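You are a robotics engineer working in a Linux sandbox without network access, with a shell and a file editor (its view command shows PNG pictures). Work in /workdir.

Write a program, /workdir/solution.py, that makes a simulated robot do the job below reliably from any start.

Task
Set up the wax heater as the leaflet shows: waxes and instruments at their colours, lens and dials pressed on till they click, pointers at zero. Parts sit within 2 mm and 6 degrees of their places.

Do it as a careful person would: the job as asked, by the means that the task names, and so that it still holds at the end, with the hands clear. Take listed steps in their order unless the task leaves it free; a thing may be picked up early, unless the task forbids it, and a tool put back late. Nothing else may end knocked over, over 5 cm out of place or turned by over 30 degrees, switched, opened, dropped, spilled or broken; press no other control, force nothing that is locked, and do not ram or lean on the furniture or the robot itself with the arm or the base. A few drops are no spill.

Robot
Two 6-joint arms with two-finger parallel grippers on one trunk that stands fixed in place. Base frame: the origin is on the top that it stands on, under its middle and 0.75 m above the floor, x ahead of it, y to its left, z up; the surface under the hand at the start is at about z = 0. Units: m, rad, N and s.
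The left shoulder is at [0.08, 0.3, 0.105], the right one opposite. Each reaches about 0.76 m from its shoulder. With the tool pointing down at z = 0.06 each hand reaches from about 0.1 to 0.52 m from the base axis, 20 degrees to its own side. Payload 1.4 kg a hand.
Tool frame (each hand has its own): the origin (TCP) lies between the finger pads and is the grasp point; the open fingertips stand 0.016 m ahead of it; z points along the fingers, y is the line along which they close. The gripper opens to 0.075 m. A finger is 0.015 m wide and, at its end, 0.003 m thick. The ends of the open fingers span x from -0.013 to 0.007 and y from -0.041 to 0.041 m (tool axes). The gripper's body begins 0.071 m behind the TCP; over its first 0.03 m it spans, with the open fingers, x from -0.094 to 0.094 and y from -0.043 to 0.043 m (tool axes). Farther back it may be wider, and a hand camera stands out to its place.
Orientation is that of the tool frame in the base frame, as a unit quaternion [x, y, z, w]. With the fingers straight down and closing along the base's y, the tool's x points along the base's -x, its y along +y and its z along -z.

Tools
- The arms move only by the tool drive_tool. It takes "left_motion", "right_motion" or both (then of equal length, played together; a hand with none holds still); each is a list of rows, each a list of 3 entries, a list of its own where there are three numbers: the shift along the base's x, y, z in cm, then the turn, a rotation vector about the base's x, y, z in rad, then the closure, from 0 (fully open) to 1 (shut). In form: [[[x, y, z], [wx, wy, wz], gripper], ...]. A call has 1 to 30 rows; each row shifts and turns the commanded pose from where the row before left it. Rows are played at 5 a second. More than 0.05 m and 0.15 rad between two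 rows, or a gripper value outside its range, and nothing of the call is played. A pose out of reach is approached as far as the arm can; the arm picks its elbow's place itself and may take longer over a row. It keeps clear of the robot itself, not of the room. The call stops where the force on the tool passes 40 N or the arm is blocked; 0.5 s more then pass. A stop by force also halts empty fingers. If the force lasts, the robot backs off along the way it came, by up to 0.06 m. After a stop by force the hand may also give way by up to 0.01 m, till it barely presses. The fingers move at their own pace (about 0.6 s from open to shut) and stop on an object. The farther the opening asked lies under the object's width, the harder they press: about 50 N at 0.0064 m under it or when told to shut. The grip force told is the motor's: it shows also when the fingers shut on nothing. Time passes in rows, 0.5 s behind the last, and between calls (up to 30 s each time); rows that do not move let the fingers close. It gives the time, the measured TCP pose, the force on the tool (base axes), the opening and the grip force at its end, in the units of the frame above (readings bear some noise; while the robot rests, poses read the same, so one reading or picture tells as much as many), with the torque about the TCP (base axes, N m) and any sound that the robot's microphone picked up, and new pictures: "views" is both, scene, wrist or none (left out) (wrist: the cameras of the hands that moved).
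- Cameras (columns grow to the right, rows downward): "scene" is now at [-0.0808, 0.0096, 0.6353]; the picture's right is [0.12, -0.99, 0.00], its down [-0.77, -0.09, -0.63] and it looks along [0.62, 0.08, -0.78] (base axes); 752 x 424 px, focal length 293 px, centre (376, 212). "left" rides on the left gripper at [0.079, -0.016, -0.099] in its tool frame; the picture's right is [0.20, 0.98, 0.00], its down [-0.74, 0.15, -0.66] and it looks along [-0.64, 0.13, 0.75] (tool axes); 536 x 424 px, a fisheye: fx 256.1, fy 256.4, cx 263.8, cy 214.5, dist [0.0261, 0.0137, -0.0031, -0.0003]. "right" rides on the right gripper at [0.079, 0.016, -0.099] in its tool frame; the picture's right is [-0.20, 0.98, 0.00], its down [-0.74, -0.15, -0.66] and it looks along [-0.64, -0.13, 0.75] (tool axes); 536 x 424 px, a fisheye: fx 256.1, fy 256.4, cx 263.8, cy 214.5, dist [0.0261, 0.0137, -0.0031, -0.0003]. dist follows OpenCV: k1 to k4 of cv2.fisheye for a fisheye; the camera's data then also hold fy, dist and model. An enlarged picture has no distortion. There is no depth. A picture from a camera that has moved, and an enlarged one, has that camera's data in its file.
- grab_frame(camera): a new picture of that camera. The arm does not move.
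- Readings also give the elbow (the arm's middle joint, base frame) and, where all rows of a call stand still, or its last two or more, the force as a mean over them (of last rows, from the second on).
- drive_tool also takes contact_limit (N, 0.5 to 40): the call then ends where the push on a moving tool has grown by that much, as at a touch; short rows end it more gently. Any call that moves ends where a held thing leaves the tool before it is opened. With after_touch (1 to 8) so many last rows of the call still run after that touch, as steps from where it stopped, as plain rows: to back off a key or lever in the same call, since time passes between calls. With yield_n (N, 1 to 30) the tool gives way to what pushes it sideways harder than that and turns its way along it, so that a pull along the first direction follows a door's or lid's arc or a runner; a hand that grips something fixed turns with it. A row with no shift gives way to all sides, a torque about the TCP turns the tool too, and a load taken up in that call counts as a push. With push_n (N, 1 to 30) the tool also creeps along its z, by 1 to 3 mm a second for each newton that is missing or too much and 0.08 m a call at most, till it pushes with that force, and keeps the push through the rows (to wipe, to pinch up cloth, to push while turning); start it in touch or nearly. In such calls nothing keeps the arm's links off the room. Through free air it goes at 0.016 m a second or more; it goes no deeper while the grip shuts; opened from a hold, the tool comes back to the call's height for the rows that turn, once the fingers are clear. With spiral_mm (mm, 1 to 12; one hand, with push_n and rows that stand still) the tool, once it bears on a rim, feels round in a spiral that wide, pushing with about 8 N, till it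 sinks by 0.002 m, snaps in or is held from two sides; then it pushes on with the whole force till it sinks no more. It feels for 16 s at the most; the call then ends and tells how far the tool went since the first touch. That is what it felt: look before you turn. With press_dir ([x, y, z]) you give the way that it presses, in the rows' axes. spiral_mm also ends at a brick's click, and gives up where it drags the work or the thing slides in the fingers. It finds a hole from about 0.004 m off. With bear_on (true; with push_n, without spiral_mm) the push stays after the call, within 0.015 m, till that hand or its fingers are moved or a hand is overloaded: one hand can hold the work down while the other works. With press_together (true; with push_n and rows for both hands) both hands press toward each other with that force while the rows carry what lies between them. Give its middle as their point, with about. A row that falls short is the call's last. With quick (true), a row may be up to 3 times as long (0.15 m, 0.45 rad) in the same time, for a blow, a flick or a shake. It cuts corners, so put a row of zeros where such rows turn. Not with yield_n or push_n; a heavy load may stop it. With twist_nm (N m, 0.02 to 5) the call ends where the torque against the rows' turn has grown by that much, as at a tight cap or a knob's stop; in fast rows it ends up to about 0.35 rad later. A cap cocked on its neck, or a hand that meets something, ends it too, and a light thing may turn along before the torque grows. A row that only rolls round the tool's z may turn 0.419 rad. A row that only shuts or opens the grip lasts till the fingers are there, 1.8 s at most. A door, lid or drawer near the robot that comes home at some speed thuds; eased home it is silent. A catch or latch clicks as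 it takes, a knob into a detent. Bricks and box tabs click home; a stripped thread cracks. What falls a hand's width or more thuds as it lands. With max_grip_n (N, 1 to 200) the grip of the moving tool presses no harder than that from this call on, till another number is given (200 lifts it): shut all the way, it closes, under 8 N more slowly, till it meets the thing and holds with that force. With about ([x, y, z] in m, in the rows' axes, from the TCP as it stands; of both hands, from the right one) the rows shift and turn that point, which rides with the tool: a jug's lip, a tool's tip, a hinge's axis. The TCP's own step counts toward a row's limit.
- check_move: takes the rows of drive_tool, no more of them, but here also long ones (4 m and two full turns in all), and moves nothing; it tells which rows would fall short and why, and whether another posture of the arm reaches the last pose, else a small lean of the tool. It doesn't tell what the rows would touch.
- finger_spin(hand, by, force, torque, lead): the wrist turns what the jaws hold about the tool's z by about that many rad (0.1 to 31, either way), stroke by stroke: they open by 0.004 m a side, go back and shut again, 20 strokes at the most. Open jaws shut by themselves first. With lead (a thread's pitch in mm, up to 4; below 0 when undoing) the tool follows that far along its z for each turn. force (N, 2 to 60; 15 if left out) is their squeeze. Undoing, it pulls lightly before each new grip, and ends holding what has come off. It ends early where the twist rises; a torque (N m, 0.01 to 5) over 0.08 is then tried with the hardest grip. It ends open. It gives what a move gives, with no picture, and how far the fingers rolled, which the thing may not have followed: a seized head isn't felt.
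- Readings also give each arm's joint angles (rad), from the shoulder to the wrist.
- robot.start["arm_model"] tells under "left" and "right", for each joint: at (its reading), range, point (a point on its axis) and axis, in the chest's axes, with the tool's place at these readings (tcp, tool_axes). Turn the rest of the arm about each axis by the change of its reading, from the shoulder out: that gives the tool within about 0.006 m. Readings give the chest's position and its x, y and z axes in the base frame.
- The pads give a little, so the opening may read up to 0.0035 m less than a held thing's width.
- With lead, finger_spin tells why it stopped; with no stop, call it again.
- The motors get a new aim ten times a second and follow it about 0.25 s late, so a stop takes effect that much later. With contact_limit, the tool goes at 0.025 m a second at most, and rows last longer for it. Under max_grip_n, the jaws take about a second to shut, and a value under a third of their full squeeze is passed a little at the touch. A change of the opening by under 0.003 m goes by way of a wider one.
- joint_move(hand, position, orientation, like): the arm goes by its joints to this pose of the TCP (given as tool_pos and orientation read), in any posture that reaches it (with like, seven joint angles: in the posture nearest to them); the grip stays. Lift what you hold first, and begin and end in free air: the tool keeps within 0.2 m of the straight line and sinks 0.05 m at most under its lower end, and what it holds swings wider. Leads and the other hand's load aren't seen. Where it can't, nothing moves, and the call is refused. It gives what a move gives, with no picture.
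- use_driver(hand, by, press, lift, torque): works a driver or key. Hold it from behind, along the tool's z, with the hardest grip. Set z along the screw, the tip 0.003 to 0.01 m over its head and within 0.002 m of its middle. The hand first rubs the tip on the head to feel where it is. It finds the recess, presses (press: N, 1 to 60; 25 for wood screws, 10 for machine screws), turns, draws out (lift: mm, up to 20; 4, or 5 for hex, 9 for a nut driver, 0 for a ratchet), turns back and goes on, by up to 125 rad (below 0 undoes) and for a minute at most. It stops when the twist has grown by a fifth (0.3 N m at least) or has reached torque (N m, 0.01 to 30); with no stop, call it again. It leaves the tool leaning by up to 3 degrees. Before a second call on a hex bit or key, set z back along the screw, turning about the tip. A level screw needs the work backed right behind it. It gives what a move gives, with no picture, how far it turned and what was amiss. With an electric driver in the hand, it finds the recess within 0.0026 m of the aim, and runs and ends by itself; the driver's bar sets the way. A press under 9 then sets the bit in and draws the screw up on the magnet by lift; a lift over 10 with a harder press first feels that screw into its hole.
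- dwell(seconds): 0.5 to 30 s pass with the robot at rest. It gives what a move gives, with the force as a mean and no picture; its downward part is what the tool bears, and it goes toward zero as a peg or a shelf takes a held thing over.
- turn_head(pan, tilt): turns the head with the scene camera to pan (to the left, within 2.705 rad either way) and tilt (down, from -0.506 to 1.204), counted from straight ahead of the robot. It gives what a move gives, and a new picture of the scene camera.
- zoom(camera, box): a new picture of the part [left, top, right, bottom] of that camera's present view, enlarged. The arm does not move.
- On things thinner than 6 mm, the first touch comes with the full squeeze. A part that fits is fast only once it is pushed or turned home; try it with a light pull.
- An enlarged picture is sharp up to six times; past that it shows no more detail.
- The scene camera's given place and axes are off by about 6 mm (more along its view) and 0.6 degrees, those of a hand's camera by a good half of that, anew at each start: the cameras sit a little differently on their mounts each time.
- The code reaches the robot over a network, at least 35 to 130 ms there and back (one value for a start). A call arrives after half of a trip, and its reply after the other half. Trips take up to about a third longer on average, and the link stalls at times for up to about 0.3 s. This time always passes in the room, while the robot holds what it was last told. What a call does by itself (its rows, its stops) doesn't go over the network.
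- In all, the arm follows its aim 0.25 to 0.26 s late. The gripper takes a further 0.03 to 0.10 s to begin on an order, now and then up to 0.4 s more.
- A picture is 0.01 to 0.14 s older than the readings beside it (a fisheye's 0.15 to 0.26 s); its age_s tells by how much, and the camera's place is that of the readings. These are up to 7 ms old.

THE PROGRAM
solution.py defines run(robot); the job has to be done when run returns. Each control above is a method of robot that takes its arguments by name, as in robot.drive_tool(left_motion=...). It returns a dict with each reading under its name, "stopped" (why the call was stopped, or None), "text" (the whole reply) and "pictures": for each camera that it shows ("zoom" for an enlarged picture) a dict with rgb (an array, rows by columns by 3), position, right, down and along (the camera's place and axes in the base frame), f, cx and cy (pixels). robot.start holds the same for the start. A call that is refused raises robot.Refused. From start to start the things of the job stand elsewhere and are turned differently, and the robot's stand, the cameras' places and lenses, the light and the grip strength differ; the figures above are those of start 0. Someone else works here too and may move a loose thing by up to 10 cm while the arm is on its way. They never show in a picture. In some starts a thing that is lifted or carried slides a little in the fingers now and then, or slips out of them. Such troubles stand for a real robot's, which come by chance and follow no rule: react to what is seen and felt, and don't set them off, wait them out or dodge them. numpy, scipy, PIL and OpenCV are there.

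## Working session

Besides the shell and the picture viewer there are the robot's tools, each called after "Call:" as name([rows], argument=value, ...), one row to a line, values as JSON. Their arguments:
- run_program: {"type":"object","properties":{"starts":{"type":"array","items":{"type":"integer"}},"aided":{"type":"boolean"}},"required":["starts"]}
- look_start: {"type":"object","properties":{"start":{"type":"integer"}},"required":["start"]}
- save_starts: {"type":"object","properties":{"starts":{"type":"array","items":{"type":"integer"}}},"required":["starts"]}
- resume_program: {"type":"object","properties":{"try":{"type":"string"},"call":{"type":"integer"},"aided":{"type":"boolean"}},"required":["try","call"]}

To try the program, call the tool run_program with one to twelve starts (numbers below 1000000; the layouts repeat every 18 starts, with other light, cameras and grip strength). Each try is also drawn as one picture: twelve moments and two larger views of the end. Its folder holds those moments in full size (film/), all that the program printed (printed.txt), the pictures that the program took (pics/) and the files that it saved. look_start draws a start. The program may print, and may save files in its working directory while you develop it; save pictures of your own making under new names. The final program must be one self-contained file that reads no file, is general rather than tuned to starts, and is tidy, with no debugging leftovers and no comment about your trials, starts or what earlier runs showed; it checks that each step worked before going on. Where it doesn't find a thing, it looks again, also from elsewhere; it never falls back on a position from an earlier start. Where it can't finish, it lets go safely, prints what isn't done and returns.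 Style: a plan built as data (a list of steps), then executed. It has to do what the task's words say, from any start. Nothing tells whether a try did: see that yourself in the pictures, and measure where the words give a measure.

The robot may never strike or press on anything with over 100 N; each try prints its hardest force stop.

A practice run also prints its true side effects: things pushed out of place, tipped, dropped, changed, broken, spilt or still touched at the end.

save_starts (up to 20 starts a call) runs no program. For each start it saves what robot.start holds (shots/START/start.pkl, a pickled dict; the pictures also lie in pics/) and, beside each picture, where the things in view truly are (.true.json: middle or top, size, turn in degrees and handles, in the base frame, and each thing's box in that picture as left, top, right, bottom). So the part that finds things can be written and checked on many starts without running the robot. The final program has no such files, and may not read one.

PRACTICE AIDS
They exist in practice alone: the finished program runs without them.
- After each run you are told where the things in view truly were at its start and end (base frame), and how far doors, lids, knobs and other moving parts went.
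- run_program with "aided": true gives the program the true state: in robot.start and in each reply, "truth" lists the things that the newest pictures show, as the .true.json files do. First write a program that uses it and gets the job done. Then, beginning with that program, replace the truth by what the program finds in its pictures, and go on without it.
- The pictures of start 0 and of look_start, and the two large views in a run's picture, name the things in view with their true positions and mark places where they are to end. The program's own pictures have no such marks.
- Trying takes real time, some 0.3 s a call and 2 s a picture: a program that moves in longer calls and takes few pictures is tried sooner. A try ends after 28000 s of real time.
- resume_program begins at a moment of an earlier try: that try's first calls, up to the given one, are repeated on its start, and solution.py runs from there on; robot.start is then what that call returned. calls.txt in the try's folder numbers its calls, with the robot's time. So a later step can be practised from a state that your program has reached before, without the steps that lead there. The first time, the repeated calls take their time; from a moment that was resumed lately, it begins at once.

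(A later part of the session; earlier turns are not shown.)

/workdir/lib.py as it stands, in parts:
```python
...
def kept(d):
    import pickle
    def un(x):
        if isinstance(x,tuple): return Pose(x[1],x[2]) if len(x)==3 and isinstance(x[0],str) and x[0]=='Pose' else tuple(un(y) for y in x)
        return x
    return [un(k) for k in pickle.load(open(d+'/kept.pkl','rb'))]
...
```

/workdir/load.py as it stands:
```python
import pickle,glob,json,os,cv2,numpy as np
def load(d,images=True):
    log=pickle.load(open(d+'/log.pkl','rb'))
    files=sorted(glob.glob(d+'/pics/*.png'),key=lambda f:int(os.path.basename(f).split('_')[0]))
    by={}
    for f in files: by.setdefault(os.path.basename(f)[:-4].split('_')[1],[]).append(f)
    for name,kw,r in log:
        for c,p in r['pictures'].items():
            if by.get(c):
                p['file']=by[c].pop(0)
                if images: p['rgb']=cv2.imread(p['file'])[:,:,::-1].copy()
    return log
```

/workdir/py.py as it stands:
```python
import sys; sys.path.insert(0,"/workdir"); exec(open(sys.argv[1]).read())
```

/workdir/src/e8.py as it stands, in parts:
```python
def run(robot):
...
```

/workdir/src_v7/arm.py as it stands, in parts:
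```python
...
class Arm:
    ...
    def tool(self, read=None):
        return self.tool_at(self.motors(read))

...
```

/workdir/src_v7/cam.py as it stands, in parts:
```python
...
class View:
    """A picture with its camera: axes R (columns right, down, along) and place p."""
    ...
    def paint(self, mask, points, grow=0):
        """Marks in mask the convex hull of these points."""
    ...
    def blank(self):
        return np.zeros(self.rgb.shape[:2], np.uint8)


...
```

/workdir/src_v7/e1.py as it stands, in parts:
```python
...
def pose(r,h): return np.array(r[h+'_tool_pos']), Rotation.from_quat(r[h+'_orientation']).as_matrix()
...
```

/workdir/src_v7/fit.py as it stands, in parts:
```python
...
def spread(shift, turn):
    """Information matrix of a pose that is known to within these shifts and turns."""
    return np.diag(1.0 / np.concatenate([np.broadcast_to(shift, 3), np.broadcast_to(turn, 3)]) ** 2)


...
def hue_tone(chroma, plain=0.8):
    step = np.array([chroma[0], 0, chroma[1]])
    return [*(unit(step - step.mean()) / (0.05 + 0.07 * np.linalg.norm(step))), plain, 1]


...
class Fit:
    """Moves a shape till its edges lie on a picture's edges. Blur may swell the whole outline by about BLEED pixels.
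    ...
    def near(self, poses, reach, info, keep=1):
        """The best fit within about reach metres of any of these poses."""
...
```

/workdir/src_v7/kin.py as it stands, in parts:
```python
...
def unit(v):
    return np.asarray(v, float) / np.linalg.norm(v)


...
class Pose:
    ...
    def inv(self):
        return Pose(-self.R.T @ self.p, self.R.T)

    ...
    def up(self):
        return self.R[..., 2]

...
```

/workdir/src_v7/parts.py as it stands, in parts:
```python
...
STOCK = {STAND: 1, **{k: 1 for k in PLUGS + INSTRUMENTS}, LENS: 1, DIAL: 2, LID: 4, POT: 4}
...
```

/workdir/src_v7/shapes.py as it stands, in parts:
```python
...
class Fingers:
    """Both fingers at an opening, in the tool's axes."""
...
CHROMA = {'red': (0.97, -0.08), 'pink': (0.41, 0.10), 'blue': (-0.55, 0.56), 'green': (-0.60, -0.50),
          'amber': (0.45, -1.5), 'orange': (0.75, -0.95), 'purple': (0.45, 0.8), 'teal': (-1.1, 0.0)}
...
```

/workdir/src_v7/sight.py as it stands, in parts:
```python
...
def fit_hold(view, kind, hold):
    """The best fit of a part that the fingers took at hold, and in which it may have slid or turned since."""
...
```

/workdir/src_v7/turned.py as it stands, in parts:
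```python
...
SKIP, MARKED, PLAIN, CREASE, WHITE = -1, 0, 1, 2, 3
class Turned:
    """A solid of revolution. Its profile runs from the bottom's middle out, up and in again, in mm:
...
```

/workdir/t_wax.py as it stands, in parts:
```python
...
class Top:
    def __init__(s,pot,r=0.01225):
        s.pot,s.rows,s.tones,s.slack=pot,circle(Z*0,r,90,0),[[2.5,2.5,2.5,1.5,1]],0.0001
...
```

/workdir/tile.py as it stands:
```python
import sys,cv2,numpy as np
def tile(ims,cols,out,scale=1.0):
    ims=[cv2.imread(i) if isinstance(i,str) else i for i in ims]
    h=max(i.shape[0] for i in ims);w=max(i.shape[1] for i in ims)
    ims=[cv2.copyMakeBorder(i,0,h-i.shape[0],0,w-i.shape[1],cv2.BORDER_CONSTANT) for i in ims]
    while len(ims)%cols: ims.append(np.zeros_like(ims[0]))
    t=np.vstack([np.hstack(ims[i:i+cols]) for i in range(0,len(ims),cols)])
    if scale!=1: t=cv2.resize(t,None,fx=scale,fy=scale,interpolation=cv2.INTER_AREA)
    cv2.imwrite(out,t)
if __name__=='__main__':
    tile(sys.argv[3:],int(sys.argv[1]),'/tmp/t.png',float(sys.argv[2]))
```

View /tmp/t.png

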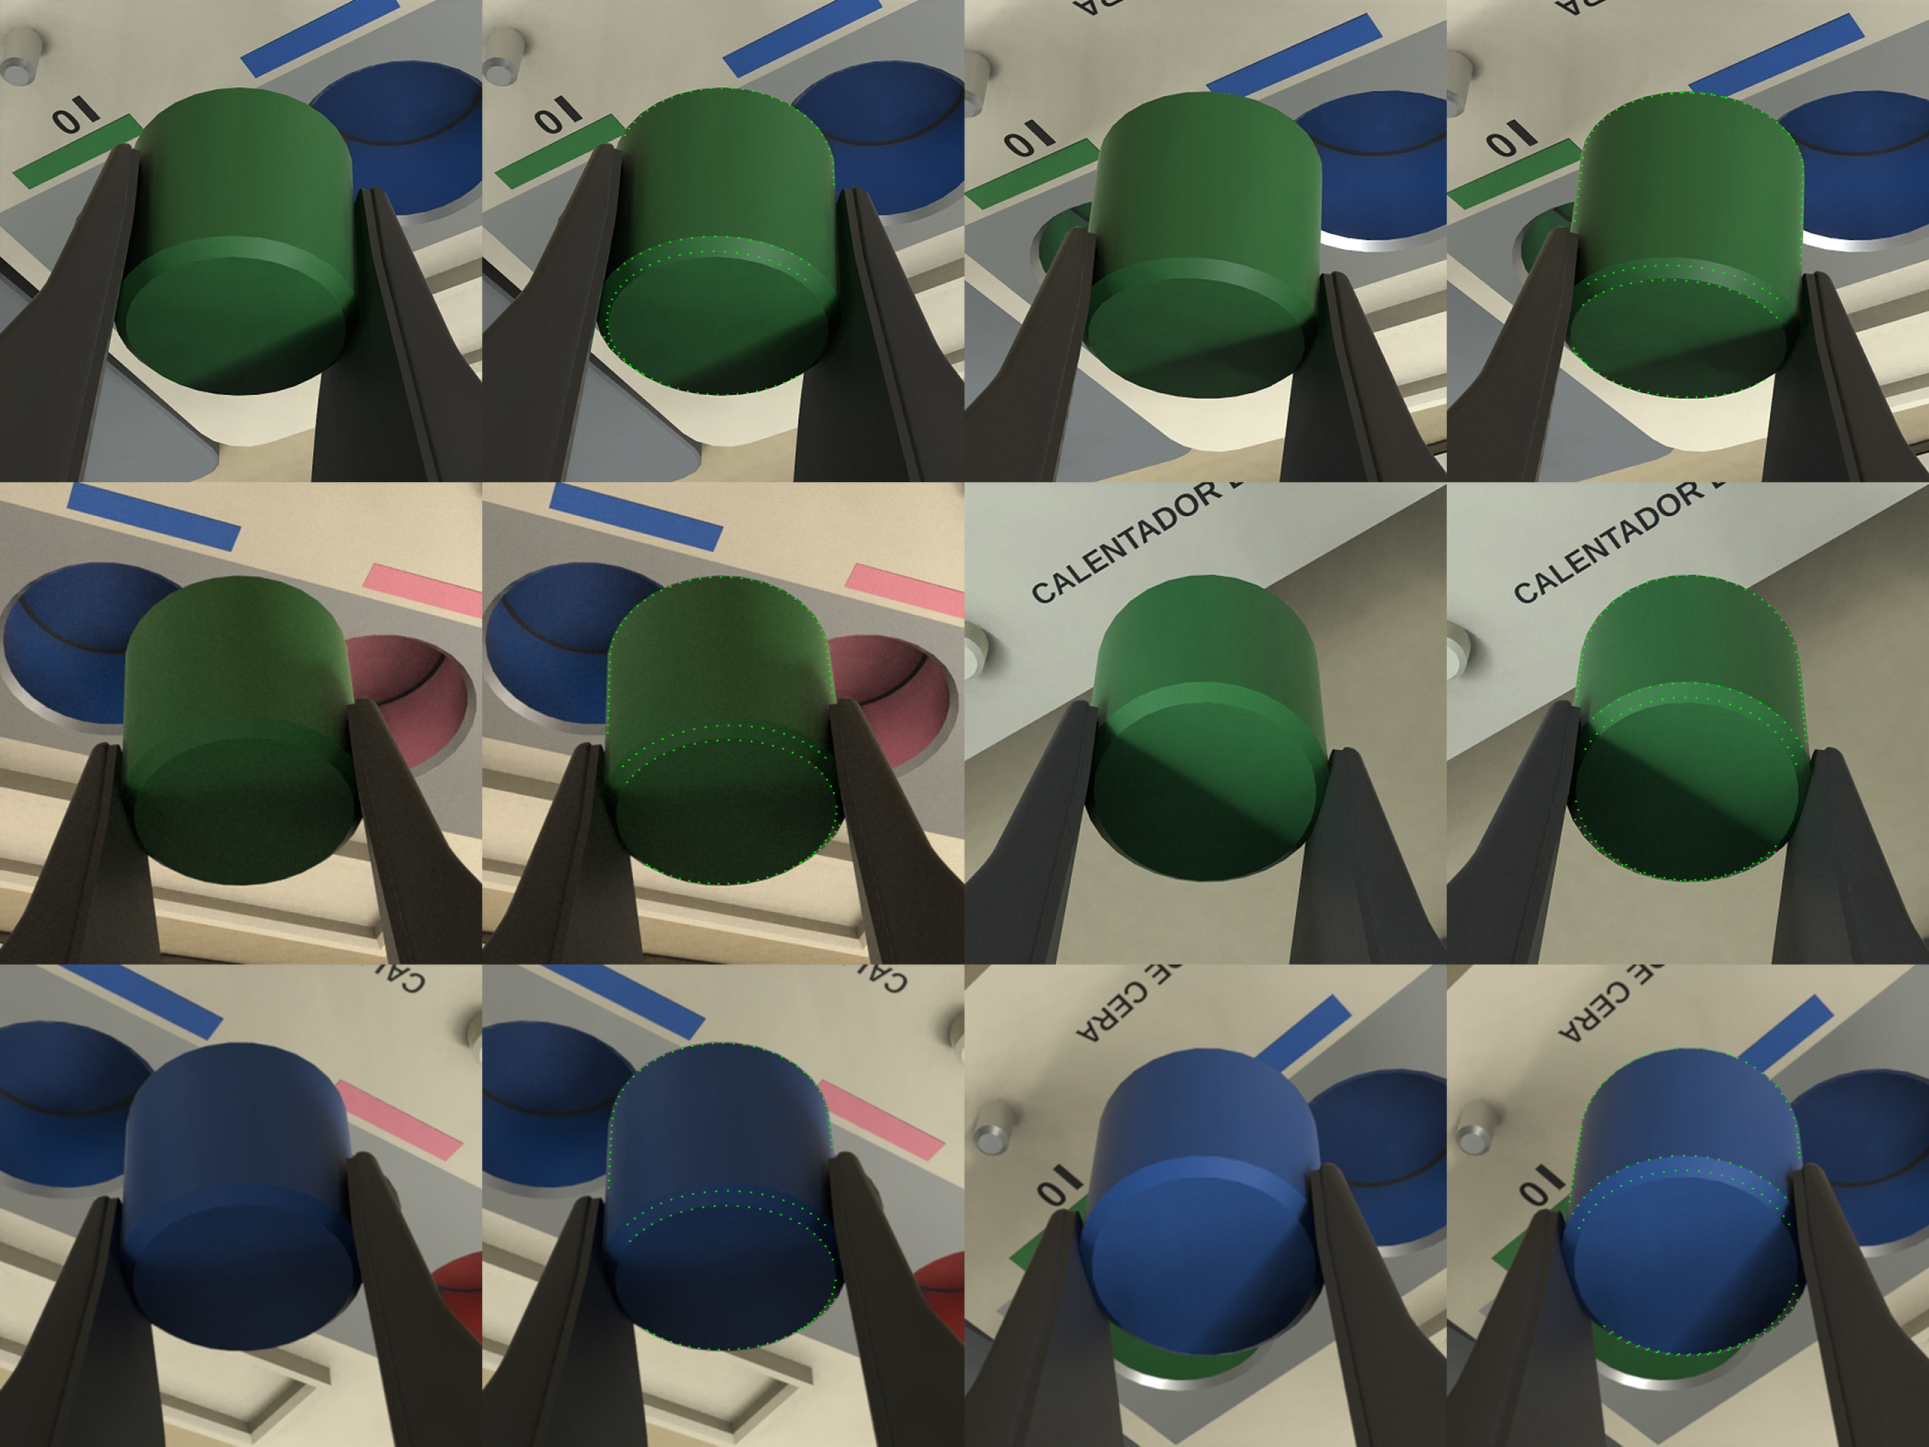

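```bash
cd /workdir; cat > t_plug2.py <<'EOF'
from lib import *
import glob,pickle
def mk(c,r=13.5,ch=1.5,cr=1):
    return Turned([(0,0,MARKED,0),(r-ch,0,MARKED,cr),(r,ch,MARKED,cr),(r,26-ch,MARKED,cr),(r-ch,26,MARKED,cr),(0,26,SKIP,0)],hue_tone(CHROMA[c]))
def getview(log,n,eye):
    while log[n][0]!='zoom': n-=1
    pic=dict(list(log[n][2]['pictures'].values())[0]); pic['rgb']=cv2.imread(pic['file'])[:,:,::-1].copy()
    v=View(pic); v.p,v.R=eye.p,eye.R; return v,n
def masked(v,tool,w):
    v.tool=tool; v.mask=v.blank()
    for finger in Fingers(w).both: v.paint(v.mask, v.tool @ finger.rings.reshape(-1, 3), 2 + 0.006 * v.f[0])
r,ch,cr=map(float,sys.argv[2:5])
R=[]
for d in sorted(glob.glob('runs/020_*')):
    log=load(d,False); K=kept(d)
    for i,k in enumerate(K):
        if k[1]!='drop': continue
        n,_,hand,drop,mode,fine,errs,hold,T,T1,T2,before,f0,s0,seat,f,s1,free,seat2,f2,s2=k
        h=[q for q in K[:i] if q[1]=='hold'][-1]; kind=list(STOCK)[h[3]]
        kind.shape=kind.whole=mk(kind.colour,r,ch,int(cr))
        v,m=getview(log,h[0],h[5]); mount=h[6].inv@h[5]
        masked(v,h[6],[x for _,_,x in log[:m+1] if hand+'_grip_width' in x][-1][hand+'_grip_width'])
        fh=fit_hold(v,kind,h[8]); hold2=v.tool.inv@fh.pose
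        # same view after release
        zs=[j for j in range(n-12,n+1) if log[j][0]=='zoom']
        j1=zs[-3]
        v1,_=getview(log,j1,T2@mount); masked(v1,T2,[x for _,_,x in log[:j1+1] if hand+'_grip_width' in x][-1][hand+'_grip_width'])
        g=Fit(v1,kind.shape).near([f],0.002,spread((0.004,0.004,0.0001),0.003),2)
        gf=Fit(v1,kind.shape).run(g.pose,spread(0.003,0.003),4)
        y=unit(T.R[:,1]*[1,1,0]); x=np.cross(Z,y)
        if x@T.R[:,0]<0: x=-x
        A=np.array([x,y,Z])*1000; lean=np.degrees(np.arcsin(hold.up[0]*np.sign(-hold.up[2])))
        mid=lambda P:P@(Z*0.013)
        R.append([drop*1000,mode,round(lean/10)*10,*A@(g.pose.p-(T@hold2).p)*[1,1,0],*A@(mid(g.pose)-mid(T@hold2)),*A@(mid(gf.pose)-mid(g.pose)),*A@(mid(T@hold2)-mid(T@h[8])),fh.score,g.score,np.degrees(np.arccos(abs((T@hold2).up[2]))),int(d.split('start')[1]),hand=='left'])
R=np.array(R); np.save('/tmp/D2.npy',R)
def show(t,m):
    if m.sum(): print(t,'n=%d'%m.sum(),'land x %.2f±%.2f y %.2f±%.2f'%(np.median(R[m,6]),1.48*np.median(abs(R[m,6]-np.median(R[m,6]))),np.median(R[m,7]),1.48*np.median(abs(R[m,7]-np.median(R[m,7])))),'| free-level',R[m,9:12].mean(0).round(2),'| hold-taken',R[m,12:15].mean(0).round(2),R[m,12:15].std(0).round(2),'sc',R[m,15:18].mean(0).round(2))
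for drop in sorted(set(R[:,0])):
    for lean in sorted(set(R[:,2])): show('drop %d lean %d'%(drop,lean),(R[:,0]==drop)&(R[:,2]==lean))
for s in sorted(set(R[:,18])): show('start %d'%s,R[:,18]==s)
EOF
python3 py.py t_plug2.py 13.5 1.5 1
```

```text
drop 2 lean -20 n=2 land x -0.20±0.33 y 0.33±0.03 | free-level [ 0.54 -0.    0.39] | hold-taken [-0.02 -0.03 -0.01] [0.24 0.11 0.12] sc [0.87 0.71 0.95]
drop 2 lean -10 n=9 land x 0.13±0.57 y -0.21±0.29 | free-level [0.26 0.03 0.26] | hold-taken [ 0.03  0.01 -0.62] [0.72 0.05 0.46] sc [0.8  0.69 0.8 ]
drop 2 lean 0 n=5 land x -0.34±0.29 y -0.23±0.19 | free-level [0.23 0.04 0.3 ] | hold-taken [ 0.38 -0.07 -0.33] [0.8  0.1  0.38] sc [0.79 0.69 0.97]
drop 2 lean 10 n=7 land x 0.28±0.61 y 0.08±0.19 | free-level [-0.   -0.02 -0.03] | hold-taken [ 0.21 -0.03 -0.02] [0.47 0.07 0.36] sc [0.8  0.69 0.63]
drop 2 lean 20 n=1 land x 0.36±0.00 y 0.10±0.00 | free-level [-0.11 -0.05 -0.47] | hold-taken [ 1.13 -0.01 -0.15] [0. 0. 0.] sc [0.89 0.76 0.61]
drop 14 lean -20 n=6 land x -1.47±1.93 y -0.55±0.49 | free-level [ 0.42 -0.01  0.34] | hold-taken [ 0.04 -0.03 -0.2 ] [0.34 0.11 0.42] sc [0.84 0.75 1.19]
drop 14 lean -10 n=6 land x -0.58±0.68 y -0.25±0.26 | free-level [0.38 0.07 0.42] | hold-taken [-0.07  0.02 -0.45] [0.61 0.05 0.47] sc [0.84 0.72 0.91]
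drop 14 lean 0 n=8 land x 0.45±0.42 y -0.11±0.31 | free-level [-0.02  0.01 -0.06] | hold-taken [-0.1  -0.04 -0.4 ] [0.55 0.13 0.23] sc [0.81 0.71 0.5 ]
drop 14 lean 10 n=12 land x 0.23±0.48 y -0.09±0.25 | free-level [0.04 0.01 0.08] | hold-taken [ 0.63 -0.05 -0.45] [0.59 0.11 0.7 ] sc [0.78 0.7  0.48]
drop 18 lean -20 n=8 land x -0.42±0.59 y 0.09±0.49 | free-level [ 0.61 -0.02  0.52] | hold-taken [ 0.05 -0.12 -0.04] [0.29 0.12 0.48] sc [0.82 0.73 1.55]
drop 18 lean -10 n=19 land x -0.13±0.36 y 0.03±0.31 | free-level [0.31 0.03 0.36] | hold-taken [ 0.13 -0.02 -0.36] [0.39 0.09 0.42] sc [0.83 0.73 0.83]
drop 18 lean 0 n=12 land x 0.33±0.72 y -0.03±0.34 | free-level [0.02 0.02 0.01] | hold-taken [ 0.11 -0.01 -0.68] [0.82 0.09 0.68] sc [0.79 0.71 0.7 ]
drop 18 lean 10 n=20 land x 0.23±0.61 y -0.03±0.19 | free-level [-0.02  0.   -0.07] | hold-taken [ 0.41 -0.05 -0.19] [0.94 0.14 0.37] sc [0.81 0.71 0.61]
drop 18 lean 20 n=1 land x 0.20±0.00 y -0.03±0.00 | free-level [-0.03 -0.01 -0.17] | hold-taken [ 0.83 -0.04 -0.52] [0. 0. 0.] sc [0.82 0.69 0.46]
start 0 n=19 land x 0.13±0.57 y -0.03±0.20 | free-level [ 0.17 -0.03  0.11] | hold-taken [ 0.3  -0.13 -0.32] [0.73 0.12 0.48] sc [0.85 0.71 0.7 ]
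start 1 n=19 land x -0.16±0.27 y -0.12±0.29 | free-level [0.22 0.04 0.3 ] | hold-taken [ 0.19 -0.09 -0.16] [0.66 0.08 0.5 ] sc [0.77 0.68 1.13]
start 2 n=20 land x -0.06±0.44 y -0.05±0.22 | free-level [0.18 0.04 0.2 ] | hold-taken [ 0.34  0.04 -0.38] [0.46 0.08 0.4 ] sc [0.79 0.77 0.85]
start 3 n=21 land x 0.10±0.57 y 0.04±0.48 | free-level [0.17 0.02 0.13] | hold-taken [ 0.49  0.05 -0.56] [0.67 0.08 0.67] sc [0.8  0.69 0.76]
start 4 n=19 land x 0.03±0.46 y -0.10±0.45 | free-level [0.24 0.01 0.18] | hold-taken [-0.36 -0.04 -0.25] [0.68 0.09 0.38] sc [0.83 0.7  0.6 ]
start 10 n=18 land x 0.29±0.81 y -0.03±0.42 | free-level [ 0.05 -0.01  0.04] | hold-taken [ 0.26 -0.05 -0.37] [0.55 0.05 0.46] sc [0.84 0.73 0.62]
```

```bash
cd /workdir; python3 - <<'EOF'
import numpy as np
np.set_printoptions(precision=2,suppress=True,linewidth=170)
R=np.load('/tmp/D2.npy'); D=np.load('/tmp/D.npy')
e=np.hypot(R[:,6],R[:,7])
for i in np.where(e>1.3)[0]: print('drop %d mode %d lean %d'%tuple(R[i,:3]),R[i,6:9],'sc',R[i,15:17],'tilt %.1f'%R[i,17],'start',int(R[i,18]),'second view',(D[i,5:7]-D[i,3:5]),'toolshift',D[i,11:13],'low %.1f'%D[i,15],'call',int(D[i,16]))
for mode in range(3):
    for drop in (2,14,18):
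        m=(R[:,1]==mode)&(R[:,0]==drop); print(mode,drop,m.sum(),np.sort(e[m]))
EOF
```

```text
drop 14 mode 0 lean -20 [ -1.53  -0.54 -14.51] sc [0.78 0.72] tilt 1.6 start 0 second view [0.32 0.22] toolshift [-0.29 -0.43] low 13.6 call 127
drop 18 mode 1 lean 10 [  3.45   0.56 -17.88] sc [0.88 0.71] tilt 0.5 start 0 second view [3.07 0.52] toolshift [0.28 0.23] low 18.2 call 430
drop 14 mode 0 lean 10 [  2.25   0.34 -12.6 ] sc [0.74 0.68] tilt 0.5 start 1 second view [2.13 0.73] toolshift [-0.25  0.14] low 12.7 call 524
drop 2 mode 2 lean -10 [-1.5  -0.23 -3.61] sc [0.8  0.67] tilt 1.8 start 1 second view [-0.12  0.31] toolshift [-0.09 -0.05] low 2.0 call 560
drop 18 mode 1 lean -10 [  1.31   0.79 -17.81] sc [0.93 0.77] tilt 0.7 start 10 second view [1.97 0.76] toolshift [1.79 0.74] low 17.1 call 105
drop 2 mode 1 lean 10 [ 1.02  1.49 -0.48] sc [0.8  0.68] tilt 0.7 start 10 second view [0.69 2.35] toolshift [0.91 1.35] low 1.6 call 232
drop 14 mode 0 lean -20 [ -3.85  -0.02 -13.65] sc [0.91 0.8 ] tilt 1.6 start 10 second view [-2.53  0.31] toolshift [-0.81 -0.32] low 12.4 call 257
drop 18 mode 1 lean 0 [  1.29  -0.69 -17.6 ] sc [0.85 0.72] tilt 0.7 start 10 second view [ 0.68 -0.09] toolshift [ 0.9  -0.46] low 17.5 call 314
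drop 18 mode 0 lean 0 [  3.65  -0.64 -17.85] sc [0.85 0.72] tilt 0.6 start 10 second view [2.6  0.33] toolshift [ 0.04 -0.58] low 17.4 call 363
drop 14 mode 2 lean 0 [  0.9   -2.54 -13.71] sc [0.84 0.72] tilt 0.6 start 10 second view [ 1.29 -1.  ] toolshift [-0.25  0.2 ] low 12.8 call 443
drop 14 mode 1 lean -10 [ -1.46  -0.08 -15.32] sc [0.75 0.78] tilt 1.7 start 2 second view [0.27 0.27] toolshift [-0.41  0.18] low 14.2 call 69
drop 18 mode 2 lean -10 [ -4.24  -2.44 -18.35] sc [0.76 0.75] tilt 1.5 start 2 second view [-3.74 -1.51] toolshift [0.01 0.14] low 17.7 call 91
drop 14 mode 0 lean -20 [ -3.42  -1.6  -15.57] sc [0.87 0.8 ] tilt 0.2 start 2 second view [-1.6  -0.48] toolshift [ 0.01 -0.48] low 14.0 call 475
drop 14 mode 2 lean -20 [ -1.41  -0.57 -15.2 ] sc [0.78 0.72] tilt 1.6 start 3 second view [-1.08 -0.06] toolshift [ 0.06 -0.53] low 15.0 call 65
drop 14 mode 0 lean 0 [  4.03   0.74 -15.2 ] sc [0.73 0.67] tilt 0.5 start 3 second view [3.12 0.38] toolshift [ 0.35 -0.34] low 14.6 call 142
drop 18 mode 0 lean -10 [  5.12   0.23 -19.5 ] sc [0.83 0.69] tilt 0.7 start 3 second view [6.52 0.36] toolshift [-0.16  0.84] low 18.0 call 224
drop 2 mode 2 lean -10 [ 0.99  1.02 -2.2 ] sc [0.83 0.66] tilt 0.7 start 3 second view [1.34 0.82] toolshift [1.13 0.94] low 0.7 call 270
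drop 14 mode 1 lean -20 [ -0.44  -1.25 -15.17] sc [0.86 0.72] tilt 1.7 start 3 second view [ 0.54 -1.16] toolshift [-0.41 -0.45] low 13.5 call 326
drop 18 mode 0 lean 10 [  3.97   3.05 -18.09] sc [0.78 0.71] tilt 0.5 start 4 second view [4.68 3.14] toolshift [0.65 0.49] low 17.9 call 207
drop 14 mode 2 lean -10 [ -0.01  -1.33 -14.89] sc [0.87 0.7 ] tilt 0.5 start 4 second view [ 1.81 -1.01] toolshift [-0.1  -0.99] low 13.2 call 473
drop 18 mode 0 lean -20 [ -1.22   0.81 -18.05] sc [0.76 0.7 ] tilt 1.7 start 4 second view [ 1.87 -0.66] toolshift [0.23 0.84] low 17.0 call 568
0 2 8 [0.27 0.31 0.45 0.62 0.63 0.67 0.75 0.75]
0 14 17 [0.22 0.24 0.29 0.3  0.39 0.39 0.44 0.44 0.45 0.79 0.95 1.06 1.63 2.28 3.78 3.85 4.1 ]
0 18 26 [0.16 0.22 0.27 0.29 0.3  0.31 0.33 0.35 0.36 0.39 0.39 0.5  0.51 0.52 0.55 0.57 0.59 0.6  0.67 0.8  0.93 1.3  1.46 3.7  5.01 5.13]
1 2 5 [0.3  0.37 0.55 0.8  1.8 ]
1 14 7 [0.25 0.58 0.64 0.66 0.68 1.32 1.47]
1 18 18 [0.11 0.13 0.21 0.26 0.32 0.34 0.36 0.37 0.39 0.48 0.59 0.75 0.98 1.25 1.27 1.46 1.53 3.49]
2 2 11 [0.08 0.13 0.13 0.16 0.31 0.35 0.53 0.56 0.97 1.42 1.51]
2 14 8 [0.15 0.18 0.27 0.62 0.79 1.33 1.52 2.69]
2 18 16 [0.05 0.05 0.09 0.14 0.15 0.2  0.2  0.24 0.27 0.35 0.51 0.54 0.55 0.62 0.82 4.89]
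```

```bash
cd /workdir; sed -i 's/r=0.01225/r=0.012/' t_wax.py; python3 py.py t_wax.py | cut -c1-1500; cat src/plan.py
```

```text
128 [0.06 0.26 0.26 0.31 0.35 0.36 0.4  0.4  0.41 0.41 0.43 0.52 0.53 0.57 0.58 0.65 0.66 0.68 0.7  0.72 0.73 0.74 0.75 0.84 0.85 0.86 0.88 0.89 0.89 0.92 0.94 0.95 1.01
 1.01 1.03 1.05 1.06 1.07 1.1  1.11 1.12 1.13 1.14 1.14 1.18 1.19 1.22 1.23 1.23 1.23 1.23 1.26 1.27 1.28 1.29 1.29 1.29 1.3  1.31 1.32 1.33 1.33 1.36 1.37 1.37 1.37
 1.4  1.42 1.44 1.45 1.46 1.48 1.48 1.48 1.5  1.5  1.51 1.51 1.52 1.55 1.55 1.56 1.56 1.59 1.59 1.62 1.69 1.7  1.71 1.72 1.73 1.73 1.73 1.73 1.74 1.75 1.75 1.76 1.78
 1.8  1.81 1.81 1.81 1.83 1.84 1.87 1.88 1.93 1.94 2.   2.   2.01 2.02 2.04 2.04 2.06 2.11 2.11 2.11 2.11 2.13 2.15 2.23 2.24 2.28 2.29 3.4  3.63]
pot [0.1 0.2 0.3 0.4 0.4 0.5 0.5 0.6 0.6 0.6 0.6 0.7 0.7 0.7 0.8 0.8 0.9 0.9 0.9 0.9 1.  1.5]
scores [0.7088 0.793 ] [0.8342 0.985 ]
68 red [ 0.6 -1.1 -8. ] 0.74 1.00 5 | 68 pink [ 0.1  1.5 -8. ] 0.73 0.98 33 | 68 blue [-0.5 -1.7 -8. ] 0.72 0.91 34 | 68 green [ 0.5  0.3 -8. ] 0.86 0.98 19 | 71 red [ 2.1 -2.7 -8. ] 0.42 1.00 4 | 71 pink [ 0.6 -1.6 -8. ] 0.90 0.99 24 | 71 blue [ 0.2 -0.1 -8. ] 0.75 0.98 31 | 71 green [ 0.4 -1.2 -8. ] 0.82 0.99 16 | 72 red [-0.9 -1.1 -8. ] 0.73 0.93 33 | 72 pink [ 0.7  0.6 -8. ] 0.77 0.98 31 | 72 blue [-1.8 -0.3 -8. ] 0.75 0.88 33 | 72 green [ 0.   0.5 -8. ] 0.89 1.00 17 | 73 red [-1.5 -0.8 -8. ] 0.78 0.94 41 | 73 pink [-0.6 -2.  -8. ] 0.81 0.98 47 | 73 blue [ 1.4  1.6 -8. ] 0.87 1.00 27 | 73 green [-0.4 -0.3 -8. ] 0.88 0.90 27 | 74 red [ 0.  -1.4 -8. ] 0.89 1.00 12 | 74 pink [-1.3  0.5 -8. ] 0.75 0.99 25 | 74 blue [ 0.4  1.  -8. ] 0.80 0.99 25 | 74 green [-0.  -0.6 -8. ] 0.84 0.99 18 | 76 red [-0.7 -1.  -8. ] 0.76 0.95 33 | 76 pink [ 1.3  0.7 -8. ] 0.79 0.99 31 | 76 blue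 [-0.4 -0.2 -8. ] 0.86 0.99 18 | 76 green [ 0.1 -1.1 -8. ] 0.78 0.94 34 | 77 red [ 1.2 -1.3 -8. ] 0.81 0.99 18 | 77 pink [ 1.6 -1.1 -8. ] 0.79 0.99 10 | 77 blue [-1.   1.4 -8. ] 0.77 0.89 36 | 77 green [ 0.4 -1.5 -8. ] 0.73 0.86 36 | 79 red [-0.1  1.1 -8. ] 0.87 0.99 25 | 79 pink [-0.   0.3 -8. ] 0.86 0.99 26 | 79 blue [-1.1 -1.  -8. ] 0.78 0.98 25 | 79 green [ 0.8 -1.4 -8. ] 0.81 0.99 25 | 82 red [-0.3 -0.7 -8. ] 0.85 0.99 25 | 82 pink [-1.7  0.4 -8. ] 0.78 0.99 40 | 82 blue [ 0.7 -0.7 -8. ] 0.81 0.98 24 | 82 green [ 1.2 -0.7 -8. ] 0.92 1.00 18 | 


# ---------------------------------------------------------------- planning
RISE, GAP, RELAY_COST = 0.05, 0.005, 5.0
LEANS = np.radians(np.arange(-170, 181, 10))
ACROSS_HEIGHT = rot(X * np.pi / 2)
WIDE_SPAN, PADS = 0.062, Pose(Z * 0.009)
SKEWS = [PADS.moved(Z * 0, rot(Y * b) @ X * a) @ PADS.inv for a in (0.25, 0.5, 0.75) for b in np.arange(16) * np.pi / 8]
# Holds: the point (x, z) of the part between the pads, how far behind the fingertips it lies and the width held, in mm; a cost.
# None: as deep as the table lets the fingertips go when the part lies on it.
HOLDS = {'pot': ((0, 34, 5, 36, 1.5), (0, 31.5, 5, 36, 0.5), (0, 31, 7, 36, 0.3), (0, 24, 8, 36, 0)),
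         'plug': ((0, 23, 4.5, 27, 0.3), (0, 22, 4, 27, 0.3), (0, 21, 5, 27, 0.3), (0, 14, 7, 27, 0)),
         'lid': ((0, 16, 4.5, 14, 0), (0, 17.5, 4.5, 14, 0.5), (0, 19, 4.5, 14, 1.5), (0, 6.5, 4, 39, 4)),
         'lens': ((0, 6.5, 4, 16, 0), (0, 7.5, 4, 16, 1), (0, 8.5, 4, 16, 2.5), (0, 7.5, 2.5, 16, 3)),
         'dial': ((0, 8, 5, 25, 0), (0, 10, 5, 25, 0.6), (0, 12, 5, 25, 2)),
         'stand': ((0, 18, 8, 22, 0), (0, 23, 6, 22, 0.6), (18, 18, 8, 22, 0.6), (-18, 18, 8, 22, 0.6), (40, 16, 8, 22, 2), (-40, 16, 8, 22, 2),
                   (42, 23, 6, 22, 3), (-42, 23, 6, 22, 3), (18, 14, 7, 28, 0.6), (-18, 14, 7, 28, 0.6), (40, 14, 7, 30, 1), (-40, 14, 7, 30, 1)),
         'instrument': ((0, 44, 10, 9, 0.3), (0, 52, 10, 9, 0), (0, 62, 10, 9, 0.3), (0, 50, None, 9, 3), (0, 14, None, 9, 5), (0, 66, None, 9, 4))}


def tightness(gap):
    return np.where(gap > 0.0008, 6 * np.exp(-np.maximum(gap, 0) / 0.002), np.inf)


def way_out(tools):
    """The direction in which the hand leaves a grasp: upward, but square to the line on which it closes."""
    way = Z - tools.R[..., 1] * tools.R[..., 2, 1:2]
    return way / np.linalg.norm(way, axis=-1, keepdims=True)


def raised(tools, height):
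    return Pose(tools.p + way_out(tools) * height, tools.R)


class Grips:
    """The ways to hold a kind of part: tool poses in the part's axes, by hold, lean and spin.
    An instrument is held so that the hand's camera does not see it end on."""

    def __init__(self, kind):
        spins = np.arange(24) * np.pi / 12 if kind.is_round else (0, np.pi)
        axes = np.array([[tool_axes(spin, lean) for spin in spins] for lean in LEANS])
        tools, costs = [], []
        for x, z, bite, width, cost in HOLDS[kind.name]:
            R = ACROSS_HEIGHT @ axes if kind is STAND and width > 22 else axes
            if bite is None:
                steep = np.abs(np.sin(LEANS))[:, None, None]
                bite, cost = (3.1 - 6 * np.sqrt(1 - steep ** 2)) / np.maximum(steep, 0.6), np.where(steep[..., 0] > 0.6, cost, np.inf)
            tools.append(Pose(np.array([x, 0, z]) / 1000 - R[..., 2] * (TIP - bite / 1000), R))
            balls = hand_balls('left', width / 1000 + 0.02)
            points = tools[-1] @ balls[:, :3]
            costs.append(cost + tightness(np.min([(s.distance(points) - balls[:, 3]).min(-1) for s in kind.pieces], 0)))
        self.tools, self.cost = stack(tools), np.array(costs)
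        if kind in INSTRUMENTS:
            self.cost += np.interp(np.degrees(LEANS), (-20, 0, 10, 20), (7, 1.5, 0.5, 0))[:, None]
        if kind in PLUGS:
            flipped = Pose(Z * kind.height, rot(X * np.pi)) @ self.tools
            self.tools = Pose(np.concatenate([self.tools.p, flipped.p], 2), np.concatenate([self.tools.R, flipped.R], 2))
            self.cost = np.tile(self.cost, 2)
        self.width = np.array([hold[3] / 1000 for hold in HOLDS[kind.name]])


GRIPS = functools.lru_cache(None)(Grips)


def rise_over(tool, kind, pose):
    """How far the hand must rise from a grasp to be clear of a part at pose."""
    return max(RISE, (pose @ kind.hull)[:, 2].max() - (tool @ (Z * TIP))[2] + 0.028)


def efforts(arm, tools, width, solids, slack=0.0, give=0.0):
    """How awkward it is to come down on each of these tool poses and leave again.
    The last slack metres are not gone; give is by how much a way may be tighter than usual."""
    cost = np.full(len(tools.p), np.inf)
    down, roll = -tools.up[:, 2], tools.R[:, 2, 1]
    rows = np.flatnonzero((down > 0.45 - 40 * give) & (np.abs(roll) < 0.6))
    margin = np.minimum(*(joint_margin(arm.solve(raised(tools[rows], h))) for h in (slack, slack + RISE)))
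    rows, margin = (a[margin > 0.05 - 20 * give] for a in (rows, margin))
    cost[rows] = (np.arccos(np.minimum(down[rows], 1)) / 0.55) ** 2 + (roll[rows] / 0.5) ** 2 + 6 * np.exp(-margin / 0.08)
    balls = hand_balls(arm.hand, width + 2 * GAP)
    for height, spare in ((0, 0), (0.02, 0.001), (RISE, 0.006))[:3 if solids else 1]:
        cost[rows] += tightness(clearance(raised(tools[rows], slack + height), balls, solids, 0.02) - spare + give)
        rows = rows[np.isfinite(cost[rows])]
    return cost


def effort_table(arms, kind, pose, solids, slack=0.0, give=0.0):
    """The efforts of all grips of a part at pose, by arm, hold, lean and spin."""
    grips = GRIPS(kind)
    table = np.full((len(arms), *grips.cost.shape), np.inf)
    for width in set(grips.width):
        chosen = (grips.width == width)[:, None, None] & np.isfinite(grips.cost) & (grips.tools.up @ pose.R[2] < -0.4)
        for i, arm in enumerate(arms):
            table[i][chosen] = efforts(arm, pose @ grips.tools[chosen], width, solids, slack, give)
    return table


def skewed_table(arms, part, solids, skew):
    """The same for wide open fingers that come down askew, and turn the part as they shut."""
    grips = GRIPS(part.kind)
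    straight = part.pose @ grips.tools
    tools, table = straight @ skew, np.full((len(arms), *grips.cost.shape), np.inf)
    chosen = np.isfinite(grips.cost) & (np.abs(tools.R - straight.R)[..., 2, 1] < 0.3) & (tools.up[..., 2] < -0.4)
    for i, arm in enumerate(arms):
        table[i][chosen] = efforts(arm, tools[chosen], WIDE_SPAN, solids + part.solids(), give=0.001)
    return table + 2 + 8 * np.arccos(skew.R[1, 1])


def free_spots(room, part, near):
    """Level places with room around them, for setting a part down."""
    points = np.array([(x, y, 0.0) for x in np.arange(0.14, 0.47, 0.02) for y in np.arange(-0.56, 0.57, 0.02)])
    radius = part.kind.radius
    things = [s for s in room.solids(part) if s not in room.mats]
    free = np.min([s.distance(points + Z * 0.01) for s in things], 0) - radius
    even = np.min([np.abs(np.abs(m.pose.inv @ points)[:, :2].max(1) - m.half[0]) for m in room.mats], 0) > radius + 0.008
    merit = np.where(even & (free > 0.02), np.minimum(free, 0.07) - 0.15 * np.linalg.norm(points - near, axis=1), -np.inf)
    spots = []
    while np.isfinite(merit.max()) and len(spots) < 14:
        spots.append(points[merit.argmax()])
        merit[np.linalg.norm(points - spots[-1], axis=1) < 0.075] = -np.inf
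    return spots


def rests(room, part, near):
    """Poses in which a part could be set down on its way."""
    kind, turns = part.kind, [rot(Z * a) for a in np.arange(12) * np.pi / 6]
    attitudes = [] if kind in INSTRUMENTS else turns if kind in (DIAL, STAND) else turns[:1]
    if part.pose.up[2] < 0.7 or kind in INSTRUMENTS:
        tipped = [rot(Y * np.radians(a)) for a in kind.rests if a % 180 and not 150 < a < 180] + [ACROSS_HEIGHT, ACROSS_HEIGHT.T] * (kind is STAND)
        attitudes = attitudes + [R @ T for R in turns for T in tipped]
    return [kind.resting(spot, R, room.level(spot)) for spot in free_spots(room, part, near) for R in attitudes]


class Move:
    """One carry of a part by one arm. grasp: the tool's pose on the part before the fingers shut, and span what they straddle;
    hold: the part's pose in the tool, and width what they hold; taken: the hold since it was gripped or last slid;
    goal: the part's pose where it is put; is_last: whether that is its seat; tries: how often it was taken there."""

    def __init__(self, cost, arm, part, grasp, span, hold, width, goal, is_last):
        self.cost, self.arm, self.part, self.grasp, self.span = cost, arm, part, grasp, span
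        self.hold, self.taken, self.width, self.goal, self.is_last = hold, hold, width, goal, is_last
        self.tries = 0

    @property
    def tool(self):
        return self.part.pose @ self.grasp

    @property
    def rise(self):
        return rise_over(self.tool, self.part.kind, self.part.pose)


def plan_move(arms, room, part, seat, slack, licence, allows):
    """The first move of the easiest way to bring part to seat, or None. With a licence of 1 the way may lead over rests on
    the table; with 2 it may also be tight and begin askew. allows(arm, tool) has the last word on the grasp."""
    kind, solids, grips, give = part.kind, room.solids(part), GRIPS(part.kind), 0.001 * (licence > 1)
    poses = [seat] + (rests(room, part, (part.pose.p + seat.p) * [0.3, 0.5, 0]) if licence else [])
    skews = [Pose(Z * 0)] + SKEWS * (licence > 1)
    starts = np.array([effort_table(arms, kind, part.pose, solids, 0, give)] + [skewed_table(arms, part, solids, s) for s in skews[1:]])
    first = starts.min(0) + grips.cost
    for failed in part.failures:
        first[arms.index(failed.arm)] += 3 * ((grips.tools.R * failed.hold.R.T).sum((-1, -2)) > 2.8)
    tables = [effort_table(arms, kind, seat, solids, slack, give)] + [effort_table(arms, kind, pose, []) for pose in poses[1:]]
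    tables[0] += 25 * np.exp(-((seat @ grips.tools).R @ arms[0].mount.p)[..., 2].clip(0) / 0.018)  # the camera has to look down on the seat
    checked, refusals = {0}, 0

    def any_spin(n):
        return kind is not STAND and (kind is not DIAL or poses[n].up[2] < 0.7)

    def reduced(n):
        return tables[n].min(3, keepdims=True) if any_spin(n) else tables[n]

    def tips(n):
        """The steps of lean by which the part may be off that rest when it is let go, with their costs by lean."""
        is_upright = poses[n].up[2] > 0.9
        most = 0 if n == 0 or not (is_upright or kind.is_round) else 6 if is_upright and kind is LID else 3 if is_upright and kind is LENS else 2
        onto_dome = kind is LENS and not is_upright
        return [(k, np.where(onto_dome & (k * LEANS < 0), 5 * k ** 4, 0.4 * k * k)) for k in range(-most, most + 1)]

    def put_cost(n):
        return np.min([np.roll(reduced(n), -k, 2) + costs[:, None] for k, costs in tips(n)], 0)

    shape = first.shape if kind in (DIAL, STAND) else (*first.shape[:3], 1)
    picks, puts = (np.array([np.broadcast_to(f(n), shape) for n in range(len(poses))], np.float32) for f in (reduced, put_cost))
    while True:
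        left = np.where(np.arange(len(poses)), np.inf, 0.0)
        for _ in range(4):
            onward = (puts + left[:, None, None, None, None]).min(0)
            totals = (picks + (onward + grips.cost[..., :shape[3]])).reshape(len(poses), -1)
            left[1:] = totals[1:].min(1) + RELAY_COST
        index = np.unravel_index((first + onward).argmin(), first.shape)
        cost = (first + onward)[index]
        if not np.isfinite(cost):
            return None
        path, at = [], (*index[:3], index[3] % shape[3])
        while len(path) < 5 and path[-1:] != [0]:
            path.append(int((puts[(slice(None), *at)] + left).argmin()))
            at = np.unravel_index(totals[path[-1]].argmin(), shape)
        if checked.issuperset(path):
            skew = starts[(slice(None), *index)].argmin()
            grasp = grips.tools[index[1:]] @ skews[skew]
            if allows(arms[index[0]], part.pose @ grasp):
                break
            refusals += 1
            first[index] = np.inf
            first[index[0], :, max(index[2] - 1, 0):index[2] + 2, max(index[3] - 1, 0):index[3] + 2] += 0.25 * refusals
            first[index[0]] += np.inf if refusals > 30 else 0
        for n in set(path) - checked:
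            tables[n] = effort_table(arms, kind, poses[n], solids)
            picks[n], puts[n] = reduced(n), put_cost(n)
            checked.add(n)
    (a, h, lean, spin), n = index, path[0]
    there = np.broadcast_to(reduced(n), first.shape)[a, h, :, spin]
    lean_there = (lean + min(tips(n), key=lambda tip: there[(lean + tip[0]) % 36] + tip[1][lean])[0]) % 36
    spin_there = tables[n][a, h, lean_there].argmin() if any_spin(n) else spin
    hold = grips.tools[h, lean, spin].inv
    goal = poses[n] @ grips.tools[h, lean_there, spin_there] @ hold
    if n:
        goal = kind.resting(goal @ kind.middle, goal.R, room.level(poses[n] @ kind.middle))
    return Move(cost, arms[a], part, grasp, WIDE_SPAN if skew else grips.width[h], hold, grips.width[h], goal, n == 0)


def length(path):
    return (np.abs(np.diff(path, axis=0)) @ [1, 1, 0.7, 0.2, 0.2, 0.1]).sum()


def tools_along(arm, path):
    steps = [a + (b - a) * t for a, b in zip(path, path[1:]) for t in np.arange(0, 1, 1 / (1 + int(length([a, b]) / 0.04)))]
    return stack([arm.tool_at(q) for q in steps + [path[-1]]])


def vias(arm, q):
    """Postures by which to leave or reach motor angles q: first straight above it, then more and more in the open."""
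    home = ik(arm.hand, Pose(foot(arm.hand) + [0.24, 0, 0.24], tool_axes(0, 0.5)))
    lifted = [q - [0, min(back, q[1] - LOW[1] - 0.1), 0, 0, 0, 0] for back in (0, 0.1, 0.22, 0.45)]
    return lifted + [q + t * (home - q) * [0, 1, 1, 1, 1, 0] for t in (0.3, 0.6, 1)]


def route(arm, goal, balls, solids, least=0):
    """The shortest path of motor angles to goal that keeps clear of the solids, by vias no earlier than the least."""
    start, best = arm.motors(), (np.inf, None)
    for path in sorted(([start, a, b, goal] for a in vias(arm, start)[least:] for b in vias(arm, goal)[least:]), key=length):
        tools = tools_along(arm, path)
        gap = clearance(tools, balls, solids)
        wanted = np.min([gap[i] + 0.25 * np.linalg.norm(tools.p - tools.p[i], axis=1) for i in (0, -1)], 0)
        best = min(best, ((np.minimum(wanted, 0.027) - gap).max(), path), key=lambda b: b[0])
        if best[0] < 0.002:
            break
    return [b for a, b in zip(best[1], best[1][1:]) if np.abs(a - b).max() > 1e-9] or [goal]


GAZE = unit((-0.36, 0, 0.93))


def polar(hand, radius, azimuth, height, tilt, spin=0.0):
    return Pose(foot(hand) + [radius * np.cos(azimuth), radius * np.sin(azimuth), height], tool_axes(azimuth, tilt) @ rot(-Z * spin))


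@functools.lru_cache(None)
def stations(hand):
    """Tool poses in free air from which to look at the table."""
    return stack([polar(hand, r, -SIDE[hand] * a, h, tilt, spin) for r in (0.16, 0.23, 0.3, 0.37, 0.44) for a in np.arange(-2, 1.9, 0.15)
                  for h in (0.14, 0.21) for tilt in (-0.2, 0.1, 0.4) for spin in (0, -0.8, 0.8, -1.5, 1.5)])


def viewpoints(arm, point, room, most, slant=0.0):
    """The stations from which the arm's camera sees point best, at about that angle to the vertical, with their costs."""
    tools = stations(arm.hand)
    eyes = (tools @ arm.mount).p
    far = np.linalg.norm(point - eyes, axis=1)
    sight = (point - eyes) / far[:, None]
    cost = (1 - (sight * (tools.R @ GAZE)).sum(1)) / 0.03 + np.abs(np.cos(slant) + sight[:, 2]) / 0.1 + ((far - 0.22) / 0.1) ** 2
    for solid in BASES + room.leaflet + [heater_body(room.heater)]:
        cost[solid.hides(point + Z * 0.01, eyes)] += 10
    ranks, rows = np.argsort(cost), []
    for some in np.array_split(ranks[joint_margin(arm.solve(tools[ranks])) > 0.08], 12):
        if len(rows) < most:
            rows += list(some[clearance(tools[some], hand_balls(arm.hand, OPENING), room.solids() + COLUMNS, 0.04) > 0.03])
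    return tools[rows[:most]], cost[rows[:most]]
```

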